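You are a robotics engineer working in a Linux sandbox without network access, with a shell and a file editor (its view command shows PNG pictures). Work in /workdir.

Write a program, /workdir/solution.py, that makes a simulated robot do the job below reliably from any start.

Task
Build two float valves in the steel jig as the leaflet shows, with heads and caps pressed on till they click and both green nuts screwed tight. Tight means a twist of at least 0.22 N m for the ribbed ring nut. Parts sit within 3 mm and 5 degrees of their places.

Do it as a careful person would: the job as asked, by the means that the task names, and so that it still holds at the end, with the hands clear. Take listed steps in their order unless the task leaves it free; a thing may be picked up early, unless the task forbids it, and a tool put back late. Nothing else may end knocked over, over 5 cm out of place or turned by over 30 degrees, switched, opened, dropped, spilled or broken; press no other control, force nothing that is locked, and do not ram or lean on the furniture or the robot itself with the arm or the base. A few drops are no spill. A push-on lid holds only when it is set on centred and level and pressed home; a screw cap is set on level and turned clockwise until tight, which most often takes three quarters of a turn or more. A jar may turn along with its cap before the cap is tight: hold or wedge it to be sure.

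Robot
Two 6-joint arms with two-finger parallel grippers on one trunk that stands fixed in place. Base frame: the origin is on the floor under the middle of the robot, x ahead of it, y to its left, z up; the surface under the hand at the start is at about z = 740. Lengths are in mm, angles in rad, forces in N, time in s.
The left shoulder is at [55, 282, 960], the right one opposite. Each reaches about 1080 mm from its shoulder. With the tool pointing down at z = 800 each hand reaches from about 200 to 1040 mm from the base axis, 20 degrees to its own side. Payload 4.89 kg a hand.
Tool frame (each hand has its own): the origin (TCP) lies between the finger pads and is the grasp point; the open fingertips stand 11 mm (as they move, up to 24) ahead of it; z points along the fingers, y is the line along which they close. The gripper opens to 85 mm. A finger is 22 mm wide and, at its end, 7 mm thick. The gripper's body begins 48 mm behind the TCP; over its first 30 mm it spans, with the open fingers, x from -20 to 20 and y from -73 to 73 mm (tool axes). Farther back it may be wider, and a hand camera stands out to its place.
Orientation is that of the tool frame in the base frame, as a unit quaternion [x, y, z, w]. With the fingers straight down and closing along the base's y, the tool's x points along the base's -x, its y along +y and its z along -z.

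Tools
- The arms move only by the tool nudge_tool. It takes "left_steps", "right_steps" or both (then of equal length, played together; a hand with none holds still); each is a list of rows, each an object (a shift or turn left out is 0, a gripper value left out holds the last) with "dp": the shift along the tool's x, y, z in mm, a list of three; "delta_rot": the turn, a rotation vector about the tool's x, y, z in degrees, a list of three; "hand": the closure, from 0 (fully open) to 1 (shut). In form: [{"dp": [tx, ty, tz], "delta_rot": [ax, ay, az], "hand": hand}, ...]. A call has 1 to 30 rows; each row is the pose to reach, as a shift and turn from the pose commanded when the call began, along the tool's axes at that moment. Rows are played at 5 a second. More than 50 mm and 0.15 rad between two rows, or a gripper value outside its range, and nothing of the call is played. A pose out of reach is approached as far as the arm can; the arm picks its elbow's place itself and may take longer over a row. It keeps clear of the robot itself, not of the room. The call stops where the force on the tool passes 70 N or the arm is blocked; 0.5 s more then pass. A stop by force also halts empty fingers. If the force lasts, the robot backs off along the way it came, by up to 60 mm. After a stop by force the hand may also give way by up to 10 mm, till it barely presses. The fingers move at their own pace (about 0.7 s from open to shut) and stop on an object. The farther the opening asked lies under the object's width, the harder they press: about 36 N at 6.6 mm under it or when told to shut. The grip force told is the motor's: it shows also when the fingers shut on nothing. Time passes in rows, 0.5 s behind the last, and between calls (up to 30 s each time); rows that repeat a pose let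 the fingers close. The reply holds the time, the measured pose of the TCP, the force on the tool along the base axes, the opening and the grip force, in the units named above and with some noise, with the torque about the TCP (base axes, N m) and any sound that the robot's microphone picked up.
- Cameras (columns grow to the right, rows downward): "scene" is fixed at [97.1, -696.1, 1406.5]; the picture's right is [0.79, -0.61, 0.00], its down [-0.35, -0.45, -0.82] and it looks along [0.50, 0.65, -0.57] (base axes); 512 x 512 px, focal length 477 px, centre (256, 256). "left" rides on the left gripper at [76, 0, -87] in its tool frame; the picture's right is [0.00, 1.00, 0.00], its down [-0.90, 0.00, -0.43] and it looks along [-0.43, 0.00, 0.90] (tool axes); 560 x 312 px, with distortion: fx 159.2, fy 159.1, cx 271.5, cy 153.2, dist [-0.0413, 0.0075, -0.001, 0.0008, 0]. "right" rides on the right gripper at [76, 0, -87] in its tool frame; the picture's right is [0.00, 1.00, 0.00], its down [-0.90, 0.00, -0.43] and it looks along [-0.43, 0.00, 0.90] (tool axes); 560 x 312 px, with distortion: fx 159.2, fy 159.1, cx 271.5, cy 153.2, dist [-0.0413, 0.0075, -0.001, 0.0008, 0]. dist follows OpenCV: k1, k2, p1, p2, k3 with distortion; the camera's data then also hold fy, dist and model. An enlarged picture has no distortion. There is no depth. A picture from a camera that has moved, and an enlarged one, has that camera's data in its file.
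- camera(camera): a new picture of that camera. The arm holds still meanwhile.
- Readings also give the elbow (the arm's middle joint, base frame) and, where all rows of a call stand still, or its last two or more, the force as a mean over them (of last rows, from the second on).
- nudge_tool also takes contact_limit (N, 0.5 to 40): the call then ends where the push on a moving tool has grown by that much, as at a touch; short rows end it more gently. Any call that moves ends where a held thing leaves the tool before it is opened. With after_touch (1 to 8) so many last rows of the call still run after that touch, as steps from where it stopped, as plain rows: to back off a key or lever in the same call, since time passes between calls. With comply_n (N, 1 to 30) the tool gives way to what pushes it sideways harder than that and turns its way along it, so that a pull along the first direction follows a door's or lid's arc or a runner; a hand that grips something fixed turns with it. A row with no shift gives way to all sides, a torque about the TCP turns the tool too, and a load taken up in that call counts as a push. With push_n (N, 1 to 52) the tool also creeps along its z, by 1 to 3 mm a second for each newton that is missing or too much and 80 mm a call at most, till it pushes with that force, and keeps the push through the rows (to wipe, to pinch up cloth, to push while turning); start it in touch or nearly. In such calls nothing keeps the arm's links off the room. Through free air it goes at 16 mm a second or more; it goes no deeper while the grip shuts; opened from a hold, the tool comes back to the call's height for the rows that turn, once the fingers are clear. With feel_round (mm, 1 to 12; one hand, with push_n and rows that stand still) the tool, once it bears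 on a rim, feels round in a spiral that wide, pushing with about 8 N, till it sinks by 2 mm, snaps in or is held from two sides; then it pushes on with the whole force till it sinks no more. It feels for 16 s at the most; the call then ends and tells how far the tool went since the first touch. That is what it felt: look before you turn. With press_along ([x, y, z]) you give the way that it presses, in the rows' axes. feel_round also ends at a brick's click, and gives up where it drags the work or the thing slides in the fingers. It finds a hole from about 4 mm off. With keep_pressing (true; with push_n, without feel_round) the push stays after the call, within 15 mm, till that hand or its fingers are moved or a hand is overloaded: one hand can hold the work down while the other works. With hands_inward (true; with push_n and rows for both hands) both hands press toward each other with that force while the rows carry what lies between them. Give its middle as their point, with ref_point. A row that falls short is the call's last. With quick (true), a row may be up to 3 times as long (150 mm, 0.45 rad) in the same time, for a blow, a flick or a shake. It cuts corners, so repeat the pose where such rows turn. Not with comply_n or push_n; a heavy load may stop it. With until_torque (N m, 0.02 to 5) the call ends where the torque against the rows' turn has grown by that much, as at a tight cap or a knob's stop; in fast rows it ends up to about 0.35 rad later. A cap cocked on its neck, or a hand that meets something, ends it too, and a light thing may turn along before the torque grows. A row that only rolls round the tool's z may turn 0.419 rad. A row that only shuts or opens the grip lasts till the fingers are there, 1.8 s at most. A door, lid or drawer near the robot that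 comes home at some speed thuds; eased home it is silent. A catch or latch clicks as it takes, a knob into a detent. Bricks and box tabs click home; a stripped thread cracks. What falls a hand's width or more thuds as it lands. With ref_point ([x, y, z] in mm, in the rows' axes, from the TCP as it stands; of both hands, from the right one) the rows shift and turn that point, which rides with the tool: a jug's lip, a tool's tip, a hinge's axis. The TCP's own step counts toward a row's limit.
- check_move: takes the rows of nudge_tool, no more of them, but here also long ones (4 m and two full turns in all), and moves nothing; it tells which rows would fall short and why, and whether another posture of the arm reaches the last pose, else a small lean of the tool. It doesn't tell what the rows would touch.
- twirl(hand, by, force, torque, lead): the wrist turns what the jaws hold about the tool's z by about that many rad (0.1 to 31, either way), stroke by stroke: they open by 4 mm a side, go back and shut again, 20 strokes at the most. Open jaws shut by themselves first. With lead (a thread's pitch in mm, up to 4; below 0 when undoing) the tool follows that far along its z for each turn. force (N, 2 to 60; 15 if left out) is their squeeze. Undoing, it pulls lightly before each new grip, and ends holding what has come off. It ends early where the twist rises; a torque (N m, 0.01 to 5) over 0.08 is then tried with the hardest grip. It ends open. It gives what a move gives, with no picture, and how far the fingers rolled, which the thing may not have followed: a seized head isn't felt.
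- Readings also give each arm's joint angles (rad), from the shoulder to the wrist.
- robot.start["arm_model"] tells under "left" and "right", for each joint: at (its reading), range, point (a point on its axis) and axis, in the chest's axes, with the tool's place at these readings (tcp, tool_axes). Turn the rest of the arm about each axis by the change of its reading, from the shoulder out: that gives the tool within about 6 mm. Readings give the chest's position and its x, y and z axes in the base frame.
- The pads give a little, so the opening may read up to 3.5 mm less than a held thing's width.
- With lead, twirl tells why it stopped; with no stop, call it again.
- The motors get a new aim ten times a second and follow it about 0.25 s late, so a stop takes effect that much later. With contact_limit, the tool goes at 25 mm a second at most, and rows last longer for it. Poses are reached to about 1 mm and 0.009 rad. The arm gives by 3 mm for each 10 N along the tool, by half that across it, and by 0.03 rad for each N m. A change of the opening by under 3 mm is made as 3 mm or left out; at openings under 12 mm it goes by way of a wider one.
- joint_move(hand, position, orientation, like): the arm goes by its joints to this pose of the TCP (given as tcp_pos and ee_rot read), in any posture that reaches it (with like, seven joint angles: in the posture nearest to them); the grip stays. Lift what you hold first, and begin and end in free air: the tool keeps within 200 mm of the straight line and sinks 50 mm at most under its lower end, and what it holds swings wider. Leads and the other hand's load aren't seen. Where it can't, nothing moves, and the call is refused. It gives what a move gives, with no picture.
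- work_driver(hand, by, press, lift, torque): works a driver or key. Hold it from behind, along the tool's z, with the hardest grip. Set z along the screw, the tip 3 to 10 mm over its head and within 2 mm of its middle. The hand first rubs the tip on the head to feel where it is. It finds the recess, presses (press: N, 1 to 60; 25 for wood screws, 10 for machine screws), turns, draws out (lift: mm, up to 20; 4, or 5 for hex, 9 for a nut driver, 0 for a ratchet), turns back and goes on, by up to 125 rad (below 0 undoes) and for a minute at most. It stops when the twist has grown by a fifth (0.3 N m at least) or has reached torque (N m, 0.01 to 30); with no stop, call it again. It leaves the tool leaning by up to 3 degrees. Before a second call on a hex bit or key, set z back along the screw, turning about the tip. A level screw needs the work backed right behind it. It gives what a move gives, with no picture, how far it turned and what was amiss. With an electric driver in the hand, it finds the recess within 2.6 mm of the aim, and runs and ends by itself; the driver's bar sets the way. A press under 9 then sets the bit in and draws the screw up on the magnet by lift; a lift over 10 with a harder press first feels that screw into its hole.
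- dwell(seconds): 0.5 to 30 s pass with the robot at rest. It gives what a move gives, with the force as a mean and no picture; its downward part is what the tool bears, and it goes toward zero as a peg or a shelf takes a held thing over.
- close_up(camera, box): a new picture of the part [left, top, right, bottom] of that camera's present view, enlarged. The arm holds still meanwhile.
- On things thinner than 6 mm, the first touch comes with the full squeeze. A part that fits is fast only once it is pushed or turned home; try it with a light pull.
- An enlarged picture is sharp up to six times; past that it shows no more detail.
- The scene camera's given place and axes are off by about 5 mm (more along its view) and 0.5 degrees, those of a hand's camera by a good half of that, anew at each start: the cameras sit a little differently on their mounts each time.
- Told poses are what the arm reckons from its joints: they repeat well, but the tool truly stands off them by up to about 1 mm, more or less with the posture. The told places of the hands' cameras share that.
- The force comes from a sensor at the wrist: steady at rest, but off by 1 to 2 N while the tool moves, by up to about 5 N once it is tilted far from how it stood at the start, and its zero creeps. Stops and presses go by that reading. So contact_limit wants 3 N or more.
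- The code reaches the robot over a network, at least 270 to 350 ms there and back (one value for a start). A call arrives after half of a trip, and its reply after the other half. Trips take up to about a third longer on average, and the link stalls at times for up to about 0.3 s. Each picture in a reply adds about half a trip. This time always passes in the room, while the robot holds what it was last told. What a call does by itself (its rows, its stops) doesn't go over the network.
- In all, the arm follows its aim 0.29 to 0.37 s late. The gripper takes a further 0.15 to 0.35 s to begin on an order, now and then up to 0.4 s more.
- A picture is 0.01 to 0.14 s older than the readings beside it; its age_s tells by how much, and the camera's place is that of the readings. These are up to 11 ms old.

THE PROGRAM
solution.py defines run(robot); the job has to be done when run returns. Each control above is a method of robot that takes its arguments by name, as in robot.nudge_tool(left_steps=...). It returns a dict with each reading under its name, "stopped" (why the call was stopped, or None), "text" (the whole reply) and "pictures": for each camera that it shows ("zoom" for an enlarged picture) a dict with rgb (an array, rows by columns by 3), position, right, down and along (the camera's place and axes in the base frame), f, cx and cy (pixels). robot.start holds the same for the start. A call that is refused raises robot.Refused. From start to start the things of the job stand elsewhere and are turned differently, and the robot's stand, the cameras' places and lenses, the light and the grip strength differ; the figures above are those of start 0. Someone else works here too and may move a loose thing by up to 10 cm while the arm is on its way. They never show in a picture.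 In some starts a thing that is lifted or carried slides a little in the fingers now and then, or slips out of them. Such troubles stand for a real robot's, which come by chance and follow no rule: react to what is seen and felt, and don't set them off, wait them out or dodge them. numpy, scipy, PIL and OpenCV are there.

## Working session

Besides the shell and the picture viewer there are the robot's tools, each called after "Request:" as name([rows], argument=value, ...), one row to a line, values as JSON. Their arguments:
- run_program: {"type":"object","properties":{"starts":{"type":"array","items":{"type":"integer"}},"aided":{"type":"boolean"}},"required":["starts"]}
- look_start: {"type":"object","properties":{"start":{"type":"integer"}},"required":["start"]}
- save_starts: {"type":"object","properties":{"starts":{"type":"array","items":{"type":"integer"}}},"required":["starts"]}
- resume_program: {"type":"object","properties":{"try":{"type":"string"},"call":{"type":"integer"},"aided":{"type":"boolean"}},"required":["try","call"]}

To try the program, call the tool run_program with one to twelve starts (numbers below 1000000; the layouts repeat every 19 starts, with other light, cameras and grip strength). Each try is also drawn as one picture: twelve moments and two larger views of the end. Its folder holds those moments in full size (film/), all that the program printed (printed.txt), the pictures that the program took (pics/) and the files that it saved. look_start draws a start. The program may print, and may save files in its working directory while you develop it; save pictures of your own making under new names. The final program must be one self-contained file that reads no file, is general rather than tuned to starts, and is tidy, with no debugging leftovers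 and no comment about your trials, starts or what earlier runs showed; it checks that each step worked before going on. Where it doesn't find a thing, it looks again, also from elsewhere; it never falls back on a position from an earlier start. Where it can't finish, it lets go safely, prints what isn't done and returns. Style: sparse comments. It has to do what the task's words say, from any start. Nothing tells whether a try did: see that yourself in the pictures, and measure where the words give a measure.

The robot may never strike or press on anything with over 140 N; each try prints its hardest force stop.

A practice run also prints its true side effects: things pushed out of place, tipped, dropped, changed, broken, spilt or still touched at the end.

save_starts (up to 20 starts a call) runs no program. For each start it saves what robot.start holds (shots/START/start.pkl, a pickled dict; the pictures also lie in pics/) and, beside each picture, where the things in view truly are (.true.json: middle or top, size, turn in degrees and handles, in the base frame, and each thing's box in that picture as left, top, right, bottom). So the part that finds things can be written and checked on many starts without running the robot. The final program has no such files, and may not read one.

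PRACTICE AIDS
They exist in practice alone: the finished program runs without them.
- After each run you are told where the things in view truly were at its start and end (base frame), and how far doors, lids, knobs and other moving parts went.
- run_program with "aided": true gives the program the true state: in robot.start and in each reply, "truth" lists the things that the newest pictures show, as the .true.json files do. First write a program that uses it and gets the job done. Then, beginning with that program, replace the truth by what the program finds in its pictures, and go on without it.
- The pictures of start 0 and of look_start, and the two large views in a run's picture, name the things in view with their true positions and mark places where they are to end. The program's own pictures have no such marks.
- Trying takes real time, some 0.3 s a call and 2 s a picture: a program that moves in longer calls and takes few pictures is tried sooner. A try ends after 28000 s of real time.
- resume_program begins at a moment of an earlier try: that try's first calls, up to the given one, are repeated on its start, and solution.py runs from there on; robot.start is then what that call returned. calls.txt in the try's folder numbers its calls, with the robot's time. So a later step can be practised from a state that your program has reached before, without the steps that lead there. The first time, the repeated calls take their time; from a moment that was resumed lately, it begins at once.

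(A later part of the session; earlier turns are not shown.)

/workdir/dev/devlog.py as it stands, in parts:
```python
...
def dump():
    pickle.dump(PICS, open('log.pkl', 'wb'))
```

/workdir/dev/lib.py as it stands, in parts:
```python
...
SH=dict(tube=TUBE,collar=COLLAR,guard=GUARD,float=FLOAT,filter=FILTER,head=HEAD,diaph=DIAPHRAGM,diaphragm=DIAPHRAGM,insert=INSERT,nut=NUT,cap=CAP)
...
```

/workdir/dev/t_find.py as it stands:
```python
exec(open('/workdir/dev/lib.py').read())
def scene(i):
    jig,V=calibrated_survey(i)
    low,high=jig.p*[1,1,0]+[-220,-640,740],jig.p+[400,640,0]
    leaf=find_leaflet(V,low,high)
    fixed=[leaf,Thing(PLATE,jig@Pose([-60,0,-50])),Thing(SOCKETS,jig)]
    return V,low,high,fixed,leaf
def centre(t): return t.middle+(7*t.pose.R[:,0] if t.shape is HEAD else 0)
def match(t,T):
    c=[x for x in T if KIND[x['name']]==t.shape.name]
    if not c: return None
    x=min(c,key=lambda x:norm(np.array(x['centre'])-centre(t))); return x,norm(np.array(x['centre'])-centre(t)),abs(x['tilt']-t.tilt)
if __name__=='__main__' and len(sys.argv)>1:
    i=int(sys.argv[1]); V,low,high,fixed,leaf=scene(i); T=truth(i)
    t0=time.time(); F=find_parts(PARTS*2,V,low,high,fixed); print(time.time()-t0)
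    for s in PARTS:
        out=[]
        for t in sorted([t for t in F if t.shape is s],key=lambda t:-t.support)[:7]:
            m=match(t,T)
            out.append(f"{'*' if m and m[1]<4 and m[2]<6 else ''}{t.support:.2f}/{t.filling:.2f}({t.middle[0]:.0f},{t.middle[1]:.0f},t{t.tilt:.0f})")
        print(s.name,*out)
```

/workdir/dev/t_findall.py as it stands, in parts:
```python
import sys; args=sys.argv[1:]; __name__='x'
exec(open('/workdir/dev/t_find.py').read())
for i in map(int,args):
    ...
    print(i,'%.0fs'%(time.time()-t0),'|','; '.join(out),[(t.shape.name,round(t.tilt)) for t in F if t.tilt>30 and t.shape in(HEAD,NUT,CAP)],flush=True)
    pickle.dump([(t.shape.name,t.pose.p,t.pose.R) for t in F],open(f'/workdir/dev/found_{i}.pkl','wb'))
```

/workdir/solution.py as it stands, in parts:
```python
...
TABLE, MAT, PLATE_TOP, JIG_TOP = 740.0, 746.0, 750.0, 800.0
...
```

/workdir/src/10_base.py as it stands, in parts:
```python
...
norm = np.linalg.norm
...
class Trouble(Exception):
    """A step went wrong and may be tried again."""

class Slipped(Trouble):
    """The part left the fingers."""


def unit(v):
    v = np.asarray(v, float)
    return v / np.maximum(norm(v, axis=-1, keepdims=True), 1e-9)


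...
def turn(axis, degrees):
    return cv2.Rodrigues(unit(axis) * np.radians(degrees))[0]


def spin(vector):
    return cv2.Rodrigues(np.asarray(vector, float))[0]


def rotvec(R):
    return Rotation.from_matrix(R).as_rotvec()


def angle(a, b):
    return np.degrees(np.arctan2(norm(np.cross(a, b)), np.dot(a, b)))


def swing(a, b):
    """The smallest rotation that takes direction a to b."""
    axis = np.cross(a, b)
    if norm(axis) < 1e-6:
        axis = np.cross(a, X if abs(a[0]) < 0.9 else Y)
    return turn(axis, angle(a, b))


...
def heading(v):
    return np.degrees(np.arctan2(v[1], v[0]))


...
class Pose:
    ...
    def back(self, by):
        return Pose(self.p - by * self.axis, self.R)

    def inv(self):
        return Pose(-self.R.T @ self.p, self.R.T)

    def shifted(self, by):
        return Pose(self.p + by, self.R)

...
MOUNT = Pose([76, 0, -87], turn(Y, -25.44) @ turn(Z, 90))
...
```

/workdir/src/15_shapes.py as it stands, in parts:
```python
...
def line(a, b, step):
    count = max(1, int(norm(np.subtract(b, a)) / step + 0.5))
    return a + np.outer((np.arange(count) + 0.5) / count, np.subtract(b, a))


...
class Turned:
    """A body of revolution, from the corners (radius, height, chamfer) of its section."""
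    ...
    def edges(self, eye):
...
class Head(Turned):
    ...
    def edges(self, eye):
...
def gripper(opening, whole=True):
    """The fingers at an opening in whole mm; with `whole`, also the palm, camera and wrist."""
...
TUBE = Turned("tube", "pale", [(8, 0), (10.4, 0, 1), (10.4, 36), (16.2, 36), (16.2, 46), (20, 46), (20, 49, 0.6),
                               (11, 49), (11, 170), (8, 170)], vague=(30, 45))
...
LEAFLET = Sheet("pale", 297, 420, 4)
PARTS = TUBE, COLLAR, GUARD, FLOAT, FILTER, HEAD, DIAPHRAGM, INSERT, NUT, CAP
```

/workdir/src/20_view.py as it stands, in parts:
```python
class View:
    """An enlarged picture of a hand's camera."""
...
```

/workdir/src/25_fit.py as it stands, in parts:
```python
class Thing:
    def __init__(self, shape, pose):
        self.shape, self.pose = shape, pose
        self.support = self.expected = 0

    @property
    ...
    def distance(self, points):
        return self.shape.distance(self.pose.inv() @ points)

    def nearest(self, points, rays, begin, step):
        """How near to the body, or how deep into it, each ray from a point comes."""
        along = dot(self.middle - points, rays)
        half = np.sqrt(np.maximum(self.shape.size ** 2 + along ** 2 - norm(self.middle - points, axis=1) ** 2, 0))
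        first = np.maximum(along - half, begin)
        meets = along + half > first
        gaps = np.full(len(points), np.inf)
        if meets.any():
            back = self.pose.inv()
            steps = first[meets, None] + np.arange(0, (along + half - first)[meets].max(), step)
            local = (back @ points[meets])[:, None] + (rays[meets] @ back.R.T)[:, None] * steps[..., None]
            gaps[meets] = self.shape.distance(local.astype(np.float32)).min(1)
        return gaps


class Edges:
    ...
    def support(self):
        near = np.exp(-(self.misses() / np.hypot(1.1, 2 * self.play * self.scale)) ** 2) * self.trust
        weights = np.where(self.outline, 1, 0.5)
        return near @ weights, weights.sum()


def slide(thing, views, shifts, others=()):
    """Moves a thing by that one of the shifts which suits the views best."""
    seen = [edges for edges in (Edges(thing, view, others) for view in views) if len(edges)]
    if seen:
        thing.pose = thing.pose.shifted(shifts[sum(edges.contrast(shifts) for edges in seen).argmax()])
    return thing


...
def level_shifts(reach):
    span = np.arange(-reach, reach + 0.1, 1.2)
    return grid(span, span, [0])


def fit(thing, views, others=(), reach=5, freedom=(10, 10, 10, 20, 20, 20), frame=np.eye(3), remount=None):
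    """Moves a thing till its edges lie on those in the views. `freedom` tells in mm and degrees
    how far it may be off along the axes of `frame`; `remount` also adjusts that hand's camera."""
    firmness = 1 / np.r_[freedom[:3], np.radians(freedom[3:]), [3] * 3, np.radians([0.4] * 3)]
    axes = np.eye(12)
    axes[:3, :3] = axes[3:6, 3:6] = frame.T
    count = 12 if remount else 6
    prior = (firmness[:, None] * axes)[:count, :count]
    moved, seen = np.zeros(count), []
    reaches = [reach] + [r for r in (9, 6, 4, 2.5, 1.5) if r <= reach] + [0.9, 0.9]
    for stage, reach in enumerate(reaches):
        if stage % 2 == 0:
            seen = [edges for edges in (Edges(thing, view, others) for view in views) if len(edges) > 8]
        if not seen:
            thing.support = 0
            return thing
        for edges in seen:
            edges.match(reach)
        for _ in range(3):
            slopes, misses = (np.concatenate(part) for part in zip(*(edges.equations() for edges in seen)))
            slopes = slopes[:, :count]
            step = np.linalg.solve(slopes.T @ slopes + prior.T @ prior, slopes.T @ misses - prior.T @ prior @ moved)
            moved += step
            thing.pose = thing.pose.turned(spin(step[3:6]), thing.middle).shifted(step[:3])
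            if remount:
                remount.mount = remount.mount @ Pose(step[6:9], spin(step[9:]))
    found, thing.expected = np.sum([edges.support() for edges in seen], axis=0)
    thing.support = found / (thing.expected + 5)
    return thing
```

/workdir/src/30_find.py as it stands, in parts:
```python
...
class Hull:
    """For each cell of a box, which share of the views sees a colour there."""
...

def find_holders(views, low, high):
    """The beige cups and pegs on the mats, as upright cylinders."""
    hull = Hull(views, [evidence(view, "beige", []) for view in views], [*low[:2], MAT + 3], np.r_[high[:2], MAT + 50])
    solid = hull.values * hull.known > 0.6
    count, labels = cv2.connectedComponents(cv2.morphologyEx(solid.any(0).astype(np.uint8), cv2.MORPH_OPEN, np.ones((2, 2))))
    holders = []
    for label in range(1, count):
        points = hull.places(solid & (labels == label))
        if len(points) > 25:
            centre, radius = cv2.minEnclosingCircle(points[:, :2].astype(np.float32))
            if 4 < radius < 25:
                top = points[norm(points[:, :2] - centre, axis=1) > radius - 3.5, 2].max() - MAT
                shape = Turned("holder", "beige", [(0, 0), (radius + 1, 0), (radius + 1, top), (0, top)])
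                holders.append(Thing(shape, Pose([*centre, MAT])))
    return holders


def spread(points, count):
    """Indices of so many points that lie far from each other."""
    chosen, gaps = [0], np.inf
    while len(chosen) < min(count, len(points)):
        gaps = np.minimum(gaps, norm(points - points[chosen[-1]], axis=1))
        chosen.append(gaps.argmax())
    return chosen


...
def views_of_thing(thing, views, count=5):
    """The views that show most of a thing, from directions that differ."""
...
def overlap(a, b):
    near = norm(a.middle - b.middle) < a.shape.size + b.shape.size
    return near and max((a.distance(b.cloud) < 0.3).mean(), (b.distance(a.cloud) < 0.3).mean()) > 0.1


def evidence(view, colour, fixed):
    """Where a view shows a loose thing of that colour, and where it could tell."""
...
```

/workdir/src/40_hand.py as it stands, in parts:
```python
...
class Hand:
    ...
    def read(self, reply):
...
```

View /tmp/a.png

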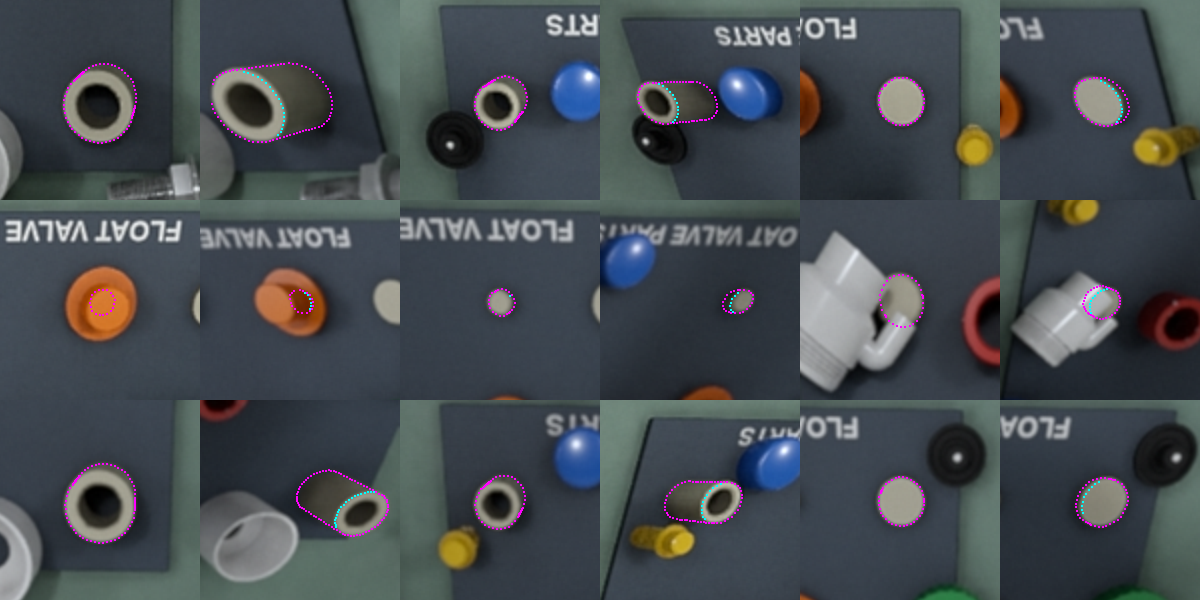

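```bash
cd /workdir && python - <<'E'
import re
s=open('src/30_find.py').read()
a=s.index('def find_holders'); b=s.index('def spread')
s=s[:a]+'''def find_holders(views, low, high):
    """The beige cups and pegs on the mats."""
    hull = Hull(views, [evidence(view, "beige", []) for view in views], [*low[:2], MAT + 6], np.r_[high[:2], MAT + 9])
    solid = cv2.morphologyEx(((hull.values * hull.known).max(0) > 0.5).astype(np.uint8), cv2.MORPH_OPEN, np.ones((2, 2)))
    _, _, stats, centres = cv2.connectedComponentsWithStats(solid)
    holders = []
    for centre in centres[stats[:, cv2.CC_STAT_AREA] < 400] * Hull.STEP + hull.low[:2]:
        things = [Thing(shape, Pose([*centre, MAT])) for shape in HOLDERS]
        seen = views_of_thing(things[0], views)
        for thing in things:
            fit(slide(thing, seen, level_shifts(9)), seen, reach=2.5, freedom=(5, 5, 0.5, 0.01, 0.01, 0.01))
        best = max(things, key=lambda thing: (thing.support - 0.3) * np.sqrt(thing.expected))
        if best.support > 0.42 and not any(overlap(best, other) for other in holders):
            holders.append(best)
    return holders


'''+s[b:]
open('src/30_find.py','w').write(s)
s=open('src/15_shapes.py').read()
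s=s.replace('''PARTS = TUBE''','''HOLDERS = [Turned("holder", "beige", [(bore, 0), (r, 0), (r, h), (bore, h)])
           for bore, r, h in ((11.2, 17, 38), (7, 11, 34), (0, 12, 7), (0, 10, 10), (0, 6.5, 6))]
PARTS = TUBE''')
open('src/15_shapes.py','w').write(s)
E
cat > /tmp/t.py <<'E'
exec(open('/workdir/dev/t_find.py').read().replace("__name__=='__main__'","False"))
for i in range(19):
    V,low,high,fixed,leaf=scene(i)
    jig=fixed[2].pose.p; t0=time.time()
    H=find_holders(V,low,high)
    print(i,jig[:2],'%.1fs'%(time.time()-t0),' '.join(f"{HOLDERS.index(t.shape)}:{t.pose.p[0]-jig[0]:.0f},{t.pose.p[1]-jig[1]:.0f}({t.support:.1f})" for t in sorted(H,key=lambda t:HOLDERS.index(t.shape))))
    pickle.dump(dict(jig=jig,leaf=(leaf.pose.p,leaf.pose.R),holders=[(HOLDERS.index(t.shape),t.pose.p) for t in H]),open(f'/workdir/dev/fixed_{i}.pkl','wb'))
E
python /tmp/t.py
```

```text
0 [610. -40.] 1.2s 0:108,-187(0.7) 0:108,364(0.4) 1:-65,-368(0.9) 1:-65,182(0.8) 2:-65,-182(0.7) 2:-65,369(0.7)
1 [660. -90.] 1.8s 0:110,-186(0.7) 0:108,363(0.9) 1:-70,-360(0.8) 1:-65,182(0.9) 2:-65,368(0.8) 4:-65,-237(0.6)
2 [610. -40.] 2.0s 0:108,-187(0.8) 0:108,363(0.8) 1:-65,-368(0.8) 1:-65,182(0.8) 2:-65,-182(0.8) 2:-65,368(0.8) 3:20,203(0.7) 4:-65,-244(0.7)
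3 [610. -40.] 1.5s 0:108,-187(0.8) 0:108,363(0.5) 1:-65,-368(0.9) 1:-65,182(0.8) 2:-65,-182(0.7) 2:-65,368(0.8) 3:20,203(0.6)
4 [660. -40.] 1.1s 0:108,-187(0.8) 0:108,363(0.8) 1:-65,-368(0.9) 1:-65,182(0.9) 2:-65,368(0.8)
5 [660.  10.] 1.5s 0:108,-187(0.9) 0:108,363(0.8) 1:-65,-368(0.9) 1:-65,182(0.9) 2:-64,368(0.8) 3:20,203(0.7)
6 [610. -90.] 1.4s 0:108,-187(0.8) 0:108,363(0.9) 1:-65,-368(0.9) 1:-65,182(0.9) 2:-65,368(0.8) 4:-65,306(0.7)
7 [610. -90.] 1.6s 0:124,-185(0.6) 0:108,363(0.7) 1:-54,-361(0.9) 1:-65,182(0.8) 2:-49,-175(0.6) 2:-65,368(0.7)
8 [660. -90.] 1.6s 0:108,-187(0.7) 0:108,363(0.8) 1:-65,-368(0.8) 1:-65,182(0.8) 2:-65,-182(0.7) 2:-65,368(0.7)
9 [610. -90.] 1.7s 0:114,357(0.8) 1:-64,-369(0.9) 1:-60,176(0.8) 2:-65,-182(0.6) 2:-59,362(0.7) 4:-60,300(0.7)
10 [610. -40.] 1.5s 0:108,-187(0.6) 0:108,362(0.8) 1:-65,-368(0.8) 1:-65,182(0.8) 2:-65,-182(0.6) 2:-64,368(0.8) 3:20,202(0.6)
11 [660.  10.] 1.4s 0:108,-187(0.8) 1:-65,-368(0.9) 1:-56,184(0.8) 2:-65,-182(0.8) 2:-52,370(0.8) 4:-65,-244(0.7)
12 [610. -40.] 1.2s 0:108,-187(0.8) 0:109,363(0.6) 1:-65,-368(0.8) 1:-65,182(0.8) 2:-65,-182(0.7) 2:-65,368(0.8)
13 [710. -40.] 1.6s 0:89,-174(0.8) 0:108,363(0.8) 1:-79,-359(0.9) 1:-65,182(0.9) 2:-65,368(0.7) 4:-82,-235(0.6)
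14 [610. -40.] 1.8s 0:108,-187(0.5) 0:113,374(0.8) 1:-65,-368(0.9) 1:-51,185(0.9) 2:-60,370(0.8) 3:33,210(0.5) 4:-65,-244(0.7)
15 [610. -90.] 1.4s 0:108,363(0.5) 1:-58,-366(0.9) 1:-65,182(0.9) 2:-65,368(0.8) 3:20,203(0.6) 4:-65,306(0.7)
16 [660. -90.] 1.9s 0:108,-187(0.8) 0:107,363(0.7) 1:-65,-368(0.8) 1:-65,182(0.8) 2:-65,-182(0.8) 2:-66,369(0.7) 3:20,204(0.6) 4:-66,306(0.7)
17 [660.  10.] 1.5s 0:108,-187(0.8) 0:113,364(0.8) 1:-65,-368(0.9) 1:-64,187(0.8) 2:-65,-182(0.8) 2:-60,373(0.8) 3:21,207(0.5) 4:-62,311(0.7)
18 [660. -90.] 1.4s 0:118,-186(0.5) 0:108,363(0.8) 1:-52,-369(0.9) 1:-65,182(0.9) 2:-65,368(0.7)
```

```bash
cd /workdir && python - <<'E'
s=open('src/30_find.py').read()
a=s.index('def find_holders'); b=s.index('def spread')
s=s[:a]+'''def find_holders(views, low, high, parts):
    """The beige cups and pegs on the mats."""
    images, holders = [evidence(view, "beige", []) for view in views], []
    for z in (MAT + 36, MAT + 7):
        hull = Hull(views, images, [*low[:2], z], np.r_[high[:2], z])
        solid = cv2.dilate((hull.values * hull.known > 0.45)[0].astype(np.uint8), np.ones((3, 3)))
        _, _, stats, centres = cv2.connectedComponentsWithStats(solid)
        for centre in centres[np.abs(stats[:, cv2.CC_STAT_AREA] - 220) < 200] * Hull.STEP + hull.low[:2]:
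            things = [Thing(shape, Pose([*centre, MAT])) for shape in HOLDERS]
            seen, others = views_of_thing(things[0], views), things[0].neighbours(parts)
            for thing in things:
                slide(thing, seen, level_shifts(12), others)
                fit(thing, seen, others, reach=2.5, freedom=(5, 5, 0.5, 0.01, 0.01, 0.01))
            best = max(things, key=lambda thing: (thing.support - 0.3) * np.sqrt(thing.expected))
            if best.support > 0.42 and not any(overlap(best, other) for other in holders):
                holders.append(best)
    return holders


'''+s[b:]
open('src/30_find.py','w').write(s)
s=open('src/25_fit.py').read()
s=s.replace('''    def nearest(self, points, rays''','''    def neighbours(self, things):
        return [other for other in things if other is not self and other.distance(self.middle) < self.shape.size + 50]

    def nearest(self, points, rays''')
open('src/25_fit.py','w').write(s)
E
cat > /tmp/t.py <<'E'
exec(open('/workdir/dev/t_find.py').read().replace("__name__=='__main__'","False"))
for i in range(19):
    V,low,high,fixed,leaf=scene(i)
    jig=fixed[2].pose.p; t0=time.time()
    P=[Thing(SH[n],Pose(p,R)) for n,p,R in pickle.load(open(f'/workdir/dev/found_{i}.pkl','rb'))]
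    H=find_holders(V,low,high,P)
    print(i,jig[:2],'%.1fs'%(time.time()-t0),' '.join(f"{HOLDERS.index(t.shape)}:{t.pose.p[0]-jig[0]:.0f},{t.pose.p[1]-jig[1]:.0f}({t.support:.1f})" for t in sorted(H,key=lambda t:HOLDERS.index(t.shape))))
    pickle.dump(dict(jig=jig,leaf=(leaf.pose.p,leaf.pose.R),holders=[(HOLDERS.index(t.shape),t.pose.p) for t in H]),open(f'/workdir/dev/fixed_{i}.pkl','wb'))
E
python /tmp/t.py
```

```text
0 [610. -40.] 3.6s 0:108,-187(0.8) 0:108,364(0.7) 1:-65,-368(0.9) 1:-65,182(0.8) 2:-65,-182(0.7) 2:-65,369(0.6) 4:-105,-240(0.4)
1 [660. -90.] 4.2s 0:110,-186(0.8) 0:108,363(0.9) 1:-70,-360(0.8) 1:-65,182(0.9) 2:-65,368(0.8) 2:-62,-174(0.6) 4:-65,-237(0.6)
2 [610. -40.] 5.1s 0:108,-187(0.8) 0:108,363(0.8) 1:-65,-368(0.8) 1:-65,182(0.8) 2:-65,-182(0.8) 2:-65,368(0.8) 3:20,203(0.7) 4:-65,-244(0.7)
3 [610. -40.] 3.7s 0:108,-187(0.8) 0:108,363(0.8) 1:-65,-368(0.9) 1:-65,182(0.8) 2:-65,-182(0.8) 2:-65,368(0.8) 3:20,203(0.6) 3:19,-601(0.4)
4 [660. -40.] 2.9s 0:108,-187(0.8) 0:108,363(0.8) 1:-65,-368(0.9) 1:-65,182(0.9) 2:-65,368(0.8)
5 [660.  10.] 3.3s 0:108,-187(0.9) 0:108,363(0.8) 1:-65,-368(0.9) 1:-65,182(0.9) 2:-64,368(0.8) 3:20,203(0.7)
6 [610. -90.] 4.3s 0:108,-187(0.8) 0:108,363(0.9) 1:-65,-368(0.9) 1:-65,182(0.9) 2:-65,368(0.8) 4:-65,306(0.7)
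7 [610. -90.] 4.2s 0:124,-185(0.8) 0:108,363(0.7) 1:-54,-361(0.9) 1:-65,182(0.8) 2:-49,-175(0.8) 2:-65,368(0.7)
8 [660. -90.] 3.2s 0:108,-187(0.8) 0:108,363(0.8) 1:-65,-368(0.8) 1:-65,182(0.8) 2:-65,-182(0.7) 2:-65,368(0.7)
9 [610. -90.] 4.2s 0:108,-187(0.8) 0:114,357(0.8) 1:-64,-369(0.9) 1:-60,176(0.8) 2:-65,-182(0.7) 2:-59,362(0.7) 4:-60,300(0.7)
10 [610. -40.] 3.3s 0:108,-187(0.8) 0:108,362(0.8) 1:-65,-368(0.8) 1:-65,182(0.8) 2:-65,-182(0.6) 2:-64,368(0.8) 3:20,203(0.7)
11 [660.  10.] 3.4s 0:108,-187(0.8) 1:-65,-368(0.9) 1:-56,184(0.9) 1:124,353(0.4) 2:-65,-182(0.8) 2:-52,370(0.8) 4:-65,-244(0.7)
12 [610. -40.] 3.2s 0:108,-187(0.8) 0:109,363(0.8) 1:-65,-368(0.8) 1:-65,182(0.8) 2:-65,-182(0.8) 2:-65,368(0.8)
13 [710. -40.] 3.6s 0:89,-174(0.8) 0:108,363(0.8) 1:-79,-359(0.9) 1:-65,182(0.9) 2:-65,368(0.7) 4:-82,-235(0.6)
14 [610. -40.] 4.3s 0:108,-187(0.9) 0:113,374(0.8) 1:-65,-368(0.9) 1:-51,185(0.9) 2:-60,370(0.8) 3:33,210(0.7) 3:18,-599(0.4) 4:-65,-244(0.7)
15 [610. -90.] 3.6s 0:109,-180(0.8) 0:108,363(0.9) 1:-58,-366(0.9) 1:-65,182(0.9) 2:-65,368(0.8) 3:20,203(0.7) 4:-65,306(0.7)
16 [660. -90.] 3.4s 0:108,-187(0.8) 0:107,363(0.8) 1:-65,-368(0.8) 1:-65,182(0.8) 2:-65,-182(0.8) 2:-66,369(0.7) 3:20,204(0.6) 4:-66,306(0.7)
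17 [660.  10.] 3.2s 0:108,-187(0.8) 0:113,364(0.8) 1:-65,-368(0.9) 1:-64,187(0.8) 2:-65,-182(0.8) 2:-60,373(0.8) 3:21,207(0.6) 4:-62,311(0.7)
18 [660. -90.] 2.7s 0:118,-186(0.8) 0:108,363(0.8) 1:-52,-369(0.9) 1:-65,182(0.9) 2:-65,368(0.7)
```

```bash
cd /workdir && sed -i 's/if best.support > 0.42 and/if best.support > 0.45 and/' src/30_find.py && python - <<'E'
s=open('src/25_fit.py').read()
s=s.replace('''        self.support = self.expected = 0
''','''        self.support = self.expected = self.latest = 0
''')
s=s.replace('''            thing.support = 0
            return thing''','''            thing.support = thing.latest = 0
            return thing''')
s=s.replace('''    found, thing.expected = np.sum([edges.support() for edges in seen], axis=0)
    thing.support = found / (thing.expected + 5)
''','''    found, expected = np.transpose([edges.support() for edges in seen])
    thing.expected = expected.sum()
    thing.support, thing.latest = found.sum() / (thing.expected + 5), found[-1] / (expected[-1] + 5)
''')
open('src/25_fit.py','w').write(s)
E
cat > src/40_hand.py <<'E'


def roll_between(start, goal):
    return heading((swing(start.axis, goal.axis) @ start.R).T @ goal.R[:, 0])


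def between(start, goal, roll, step, step_angle):
    lean = rotvec(swing(start.axis, goal.axis))
    total = np.hypot(np.degrees(norm(lean)), roll)
    n = int(np.ceil(max(norm(goal.p - start.p) / step, total / step_angle, 1e-6)))
    return [Pose(start.p + (goal.p - start.p) * t, spin(lean * t) @ start.R @ turn(Z, roll * t))
            for t in np.arange(1, n + 1) / n]


class Chain:
    """The arm's kinematics, from the model that the robot tells."""
    JOINTS = [0, 1, 3, 4, 5, 6]
    RADIUS = 62

    def __init__(self, start, side):
        model = start["arm_model"][side]
        chest = Pose(start["chest position"], np.array(start["chest axes"]).T)
        self.at = np.array(model["at"])[self.JOINTS]
        self.range = np.array(model["range"])[self.JOINTS]
        self.points = chest @ np.array(model["point"])[self.JOINTS]
        self.axes = unit(np.array(model["axis"])[self.JOINTS] @ chest.R.T)
        self.tool = chest @ Pose(model["tcp"], np.array(model["tool_axes"]).T)

    def forward(self, q):
        link, points, axes = Pose([0, 0, 0]), [], []
        for point, axis, change in zip(self.points, self.axes, q - self.at):
            points.append(link @ point)
            axes.append(link.R @ axis)
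            R = spin(axis * change)
            link = link @ Pose(point - R @ point, R)
        return link @ self.tool, np.array(points), np.array(axes)

    def balls(self, q):
        """Centres of balls that cover the forearm and the wrist."""
        tool, points, _ = self.forward(q)
        corners = [*points[2:5], tool.back(242).p, tool.back(190).p]
        return np.vstack([corners[1:4], *(line(a, b, 50) for a, b in zip(corners, corners[1:]))])

    def solve(self, goal, q):
        for _ in range(25):
            tool, points, axes = self.forward(q)
            miss = np.r_[goal.p - tool.p, 200 * cv2.Rodrigues(goal.R @ tool.R.T)[0].ravel()]
            if norm(miss) < 1:
                return q
            J = np.vstack([np.cross(axes, tool.p - points).T, 200 * axes.T])
            step = np.linalg.solve(J.T @ J + 50 * np.eye(6), J.T @ miss)
            q = q + step * min(1, 0.4 / np.abs(step).max())
        return None

    def allows(self, q):
        inside = (q > self.range[:, 0] + 0.06).all() and (q < self.range[:, 1] - 0.06).all()
        return inside and abs(np.sin(q[4])) > 0.2 and q[2] > 0.25

    def follow(self, start, goal, q):
        """Joint angles at the goal and the roll (degrees) that gets there within the limits."""
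        roll = roll_between(start, goal)
        for pose in between(start, goal, roll, 120, 25)[:-1] + [goal]:
            q = self.solve(pose, q)
            if q is None or not self.allows(np.r_[q[:5], 0]):
                return None
        for extra in (0, 2 * np.pi, -2 * np.pi):
            end = q + np.r_[np.zeros(5), extra * np.sign(self.axes[5] @ self.tool.axis)]
            if self.allows(end):
                return end, roll + np.degrees(extra)
        return None

    def posture(self, goal):
        """Joint angles for a pose, or None if it is out of reach."""
        way = self.follow(self.tool, goal, self.at)
        return way and way[0]


class Hand:
    def __init__(self, robot, side):
        self.robot, self.side = robot, side
        self.sign = 1 if side == "left" else -1
        self.chain = Chain(robot.start, side)
        self.lens = {key: robot.start["pictures"][side][key] for key in ("position", "f", "cx", "cy", "dist")}
        self.mount, self.balance = MOUNT, np.ones(3)
        self.bias = self.shift = np.zeros(3)
        self.held = self.grip = self.width = None
        self.sounds = []
        self.read(robot.start)
        self.bias = self.lens["position"] - self.pose @ MOUNT.p
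        self.aim = self.pose = self.pose.shifted(self.bias)

    def align(self, by):
        """Shifts this hand's idea of the base frame."""
        self.shift, self.bias = self.shift + by, self.bias + by
        self.aim, self.pose = self.aim.shifted(by), self.pose.shifted(by)

    @property
    def load(self):
        return Thing(self.held.shape, self.pose @ self.held.pose)

    @property
    def body(self):
        return Thing(gripper(round(self.opening)), self.pose)

    def read(self, reply):
        def get(name):
            return np.array(reply[f"{self.side}_{name}"], float)
        self.pose = Pose(get("tcp_pos") + self.bias, Rotation.from_quat(get("ee_rot")).as_matrix())
        self.q = get("joint angles")[Chain.JOINTS]
        self.opening, self.squeeze = float(get("opening")), float(get("gripper_force"))
        self.force, self.torque = get("wrist_force"), get("wrist_torque")
        self.sounds += [reply["heard"]] if reply.get("heard") else []
        note_reply(self, reply)
        return reply

    def play(self, poses, opening=None, **options):
        rows = []
        for pose in poses:
            row = self.aim.inv() @ pose
            rows.append({"dp": row.p.tolist(), "delta_rot": np.degrees(rotvec(row.R)).tolist()})
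            if opening is not None:
                rows[-1]["hand"] = float(np.clip(1 - opening / 85, 0, 1))
        stopped = self.read(self.robot.nudge_tool(**{self.side + "_steps": rows}, **options))["stopped"]
        self.aim = poses[-1]
        off = self.aim.inv() @ self.pose
        if stopped or "push_n" in options or norm(off.p) > 5 or norm(rotvec(off.R)) > 0.04:
            self.aim = self.pose
        self.check_hold()
        return stopped

    def route(self, goals, step, step_angle=8):
        """The poses on the way through the goals, leg by leg."""
        legs, at, q = [], self.aim, self.q
        for goal in goals:
            way = self.chain.follow(at, goal, q)
            if way is None:
                raise OutOfReach(f"the {self.side} arm can't reach {goal.p.round()}")
            q, roll = way
            rolls_only = norm(goal.p - at.p) < 1e-6 and angle(at.axis, goal.axis) < 1e-3
            legs.append(between(at, goal, roll, step, 2 * step_angle if rolls_only else step_angle))
            at = goal
        return legs

    def move(self, *goals, opening=None, step=45):
        poses = [pose for leg in self.route(goals, step) for pose in leg + leg[-1:]]
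        poses += poses[-1:]
        while poses:
            n = next((i for i, pose in enumerate(poses[:30]) if norm(rotvec(self.aim.R.T @ pose.R)) > 2.7), 30)
            part, poses = poses[:n], poses[n:]
            stopped = self.play(part, opening)
            if stopped or norm(self.pose.p - part[-1].p) > 12:
                raise Trouble(f"the {self.side} arm was stopped: {stopped}")

    def settle(self, goal):
        """Goes to a pose in free air, to within the joints' stiction."""
        for _ in range(4):
            off = goal.inv() @ self.pose
            if norm(off.p[:2]) < 0.45 and abs(off.p[2]) < 0.8 and norm(rotvec(off.R)) < 0.005:
                break
            self.aim = self.pose
            self.move(goal, step=15)
        self.aim = self.pose

    def feel(self, goal, limit, step=5):
        """Goes slowly toward a pose; tells whether a touch ended the move."""
        poses = self.route([goal], step)[0]
        return any(self.play(poses[i:i + 30], contact_limit=limit) for i in range(0, len(poses), 30))

    def jaws(self, opening):
        self.play([self.aim] * 2, opening)

    def release(self, opening):
        self.held = self.width = None
        self.jaws(opening)

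    def check_hold(self):
        if self.held and (self.squeeze < 5 or self.opening < self.width - 5):
            lost, self.held, self.width = self.load, None, None
            raise Lost(f"the {lost.shape.name} slipped from the {self.side} hand", lost.middle)

    def twirl(self, by, torque):
        """Screws what the jaws hold; tells how far they rolled and whether the torque was reached."""
        reply = self.read(self.robot.twirl(hand=self.side, by=by, force=25, torque=torque, lead=np.sign(by) * 2.0))
        self.aim = self.pose
        return abs(reply["fingers rolled"]), "torque asked" in (reply["stopped"] or "")

    def snap(self, box):
        picture = self.robot.close_up(camera=self.side, box=[int(v) for v in box])["pictures"]["zoom"]
        return View(picture, self)

    def look(self, point, size):
        """An enlarged picture that shows about `size` mm round a point."""
        lens = self.lens
        x, y, depth = (self.pose @ self.mount).inv() @ point
        depth = max(depth, 30)
        r2 = min((x * x + y * y) / depth ** 2, 3)
        f = lens["f"] * (1 + lens["dist"][0] * r2 + lens["dist"][1] * r2 ** 2) / depth
        half = np.clip(size / 2 * f * np.sqrt(1 + r2), 26, 150)
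        u = np.clip(lens["cx"] + f * x, half, 560 - half)
        v = np.clip(lens["cy"] + f * y, half, 312 - half)
        return self.snap([u - half, v - half, u + half, v + half])
E
python - <<'E'
s=open('/workdir/src/10_base.py').read()
s=s.replace('''class Slipped(Trouble):
    """The part left the fingers."""
''','''class OutOfReach(Trouble):
    """A move was not begun, as there is no way for it."""


class Lost(Trouble):
    """Things near a place are not where they were thought to be."""

    def __init__(self, why, place):
        super().__init__(why)
        self.place = place
''')
open('/workdir/src/10_base.py','w').write(s.rstrip()+'\n')
E
grep -h "twirl" runs/019_start0/log.txt | cut -c1-700; grep -h -i "heard\|snap" runs/018_start0/log.txt | cut -c1-400; tail -3 src/10_base.py; head -3 src/15_shapes.py; tail -2 src/30_find.py
```

```text
twirl 504.6 [610.4  20.7 981. ] 42.09163534790637 [0.5 0.7 0.3] [-0.14  0.07 -0.01] 74.0 B [600.7  13.6 928.4] [-1.  -0.5  3.2] [-0.02  0.28  0.15] 55.3 ['fingers rolled: 2.409', 'strokes: 2']
twirl 522.6 [610.6  20.4 980.7] 24.597847191341067 [0.6 0.8 0.3] [-0.12  0.1  -0.01] 74.0 B [600.8  13.6 928.4] [-0.3 -1.3  3.3] [-0.04  0.3   0.22] 55.3 ['fingers rolled: 2.409', 'strokes: 2']
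twirl 548.6 [610.   20.2 980.5] 6.766575234563452 [0.8 0.3 0.3] [-0.06  0.13  0.  ] 74.0 B [600.9  13.5 928.3] [-0.6 -1.8  3.2] [-0.05  0.26  0.26] 55.3 ['fingers rolled: 2.409', 'strokes: 2']
twirl 575.8 [610.8  20.  980.4] 50.31037611478455 [0.8 0.2 0.3] [-0.02  0.12 -0.02] 74.0 B [600.9  13.5 928.3] [-0.7 -1.9  2.6] [-0.05  0.21  0.27] 55.3 ['fingers rolled: 2.409', 'strokes: 3']
twirl 594.7 [610.8  20.2 980. ] 32.15867433831023 [0.3 0.5 0.3] [-0.08  0.05 -0.03] 74.0 B [600.9  13.5 928.3] [-1.2 -1.9  2.4] [-0.08  0.14  0.23] 55.3 ['fingers rolled: 2.409', 'strokes: 2']
twirl 613.0 [610.8  20.  979.9] 14.367302229902435 [-0.1  0.6  0.3] [-0.09 -0.01 -0.03] 74.0 B [600.8  13.5 928.3] [-1.5 -1.9  1.9] [-0.06  0.09  0.26] 55.3 ['fingers rolled: 2.409', 'strokes: 2']
twirl 640.6 [610.3  18.9 980. ] 58.1528613576127 [0.  0.  0.1] [ 0.01  0.01 -0.03] 74.0 B [600.9  13.6 928.3] [-1.4 -1.9  2.1] [-0.05  0.14  0.27] 55.3 ['fingers rolled: 2.409', 'strokes: 3']
twirl 668.0 [610.6  19.7 979.7] 104.62367287469597 [0.  0.2 0.3] [-0.06  0.01 -0.03] 74.0 B [600.8  13.5 928.2] [-1.3 -0.8  2.4] [-0.03  0.18  0.15] 54.7 ['fingers rolled: 1.536', 'strokes: 3', 'stopped: the twist at the wrist rose to the torque asked for']
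head press 25 t 318.8 p [611.   19.6 972.1] F [0.3 0.6 1. ] T [-0.16 -0.03  0.  ] open 40.0 35.7 stopped stopped in row 24 (left hand): the force on the tool changed by as much as  ['heard: snap']
snap
cap press 25 t 702.5 p [ 610.5   19.7 1000. ] F [0.1 0.5 1.9] T [-0.07 -0.04  0.  ] open 28.7 35.2 stopped stopped in row 16 (left hand): the force on the tool changed by as much as  ['heard: snap']
snap
def tip_ahead(opening):
    """How far the fingertips stand ahead of the TCP."""
    return 11 + 0.93 * (np.sqrt(57.1 ** 2 - (opening / 2 - 5) ** 2) - 43)


def circle(count):
        note('rated', [(t.shape.name, t.middle.round(), round(t.tilt), round(r, 2)) for r, t in rated if r > 0.6])
    return found
```

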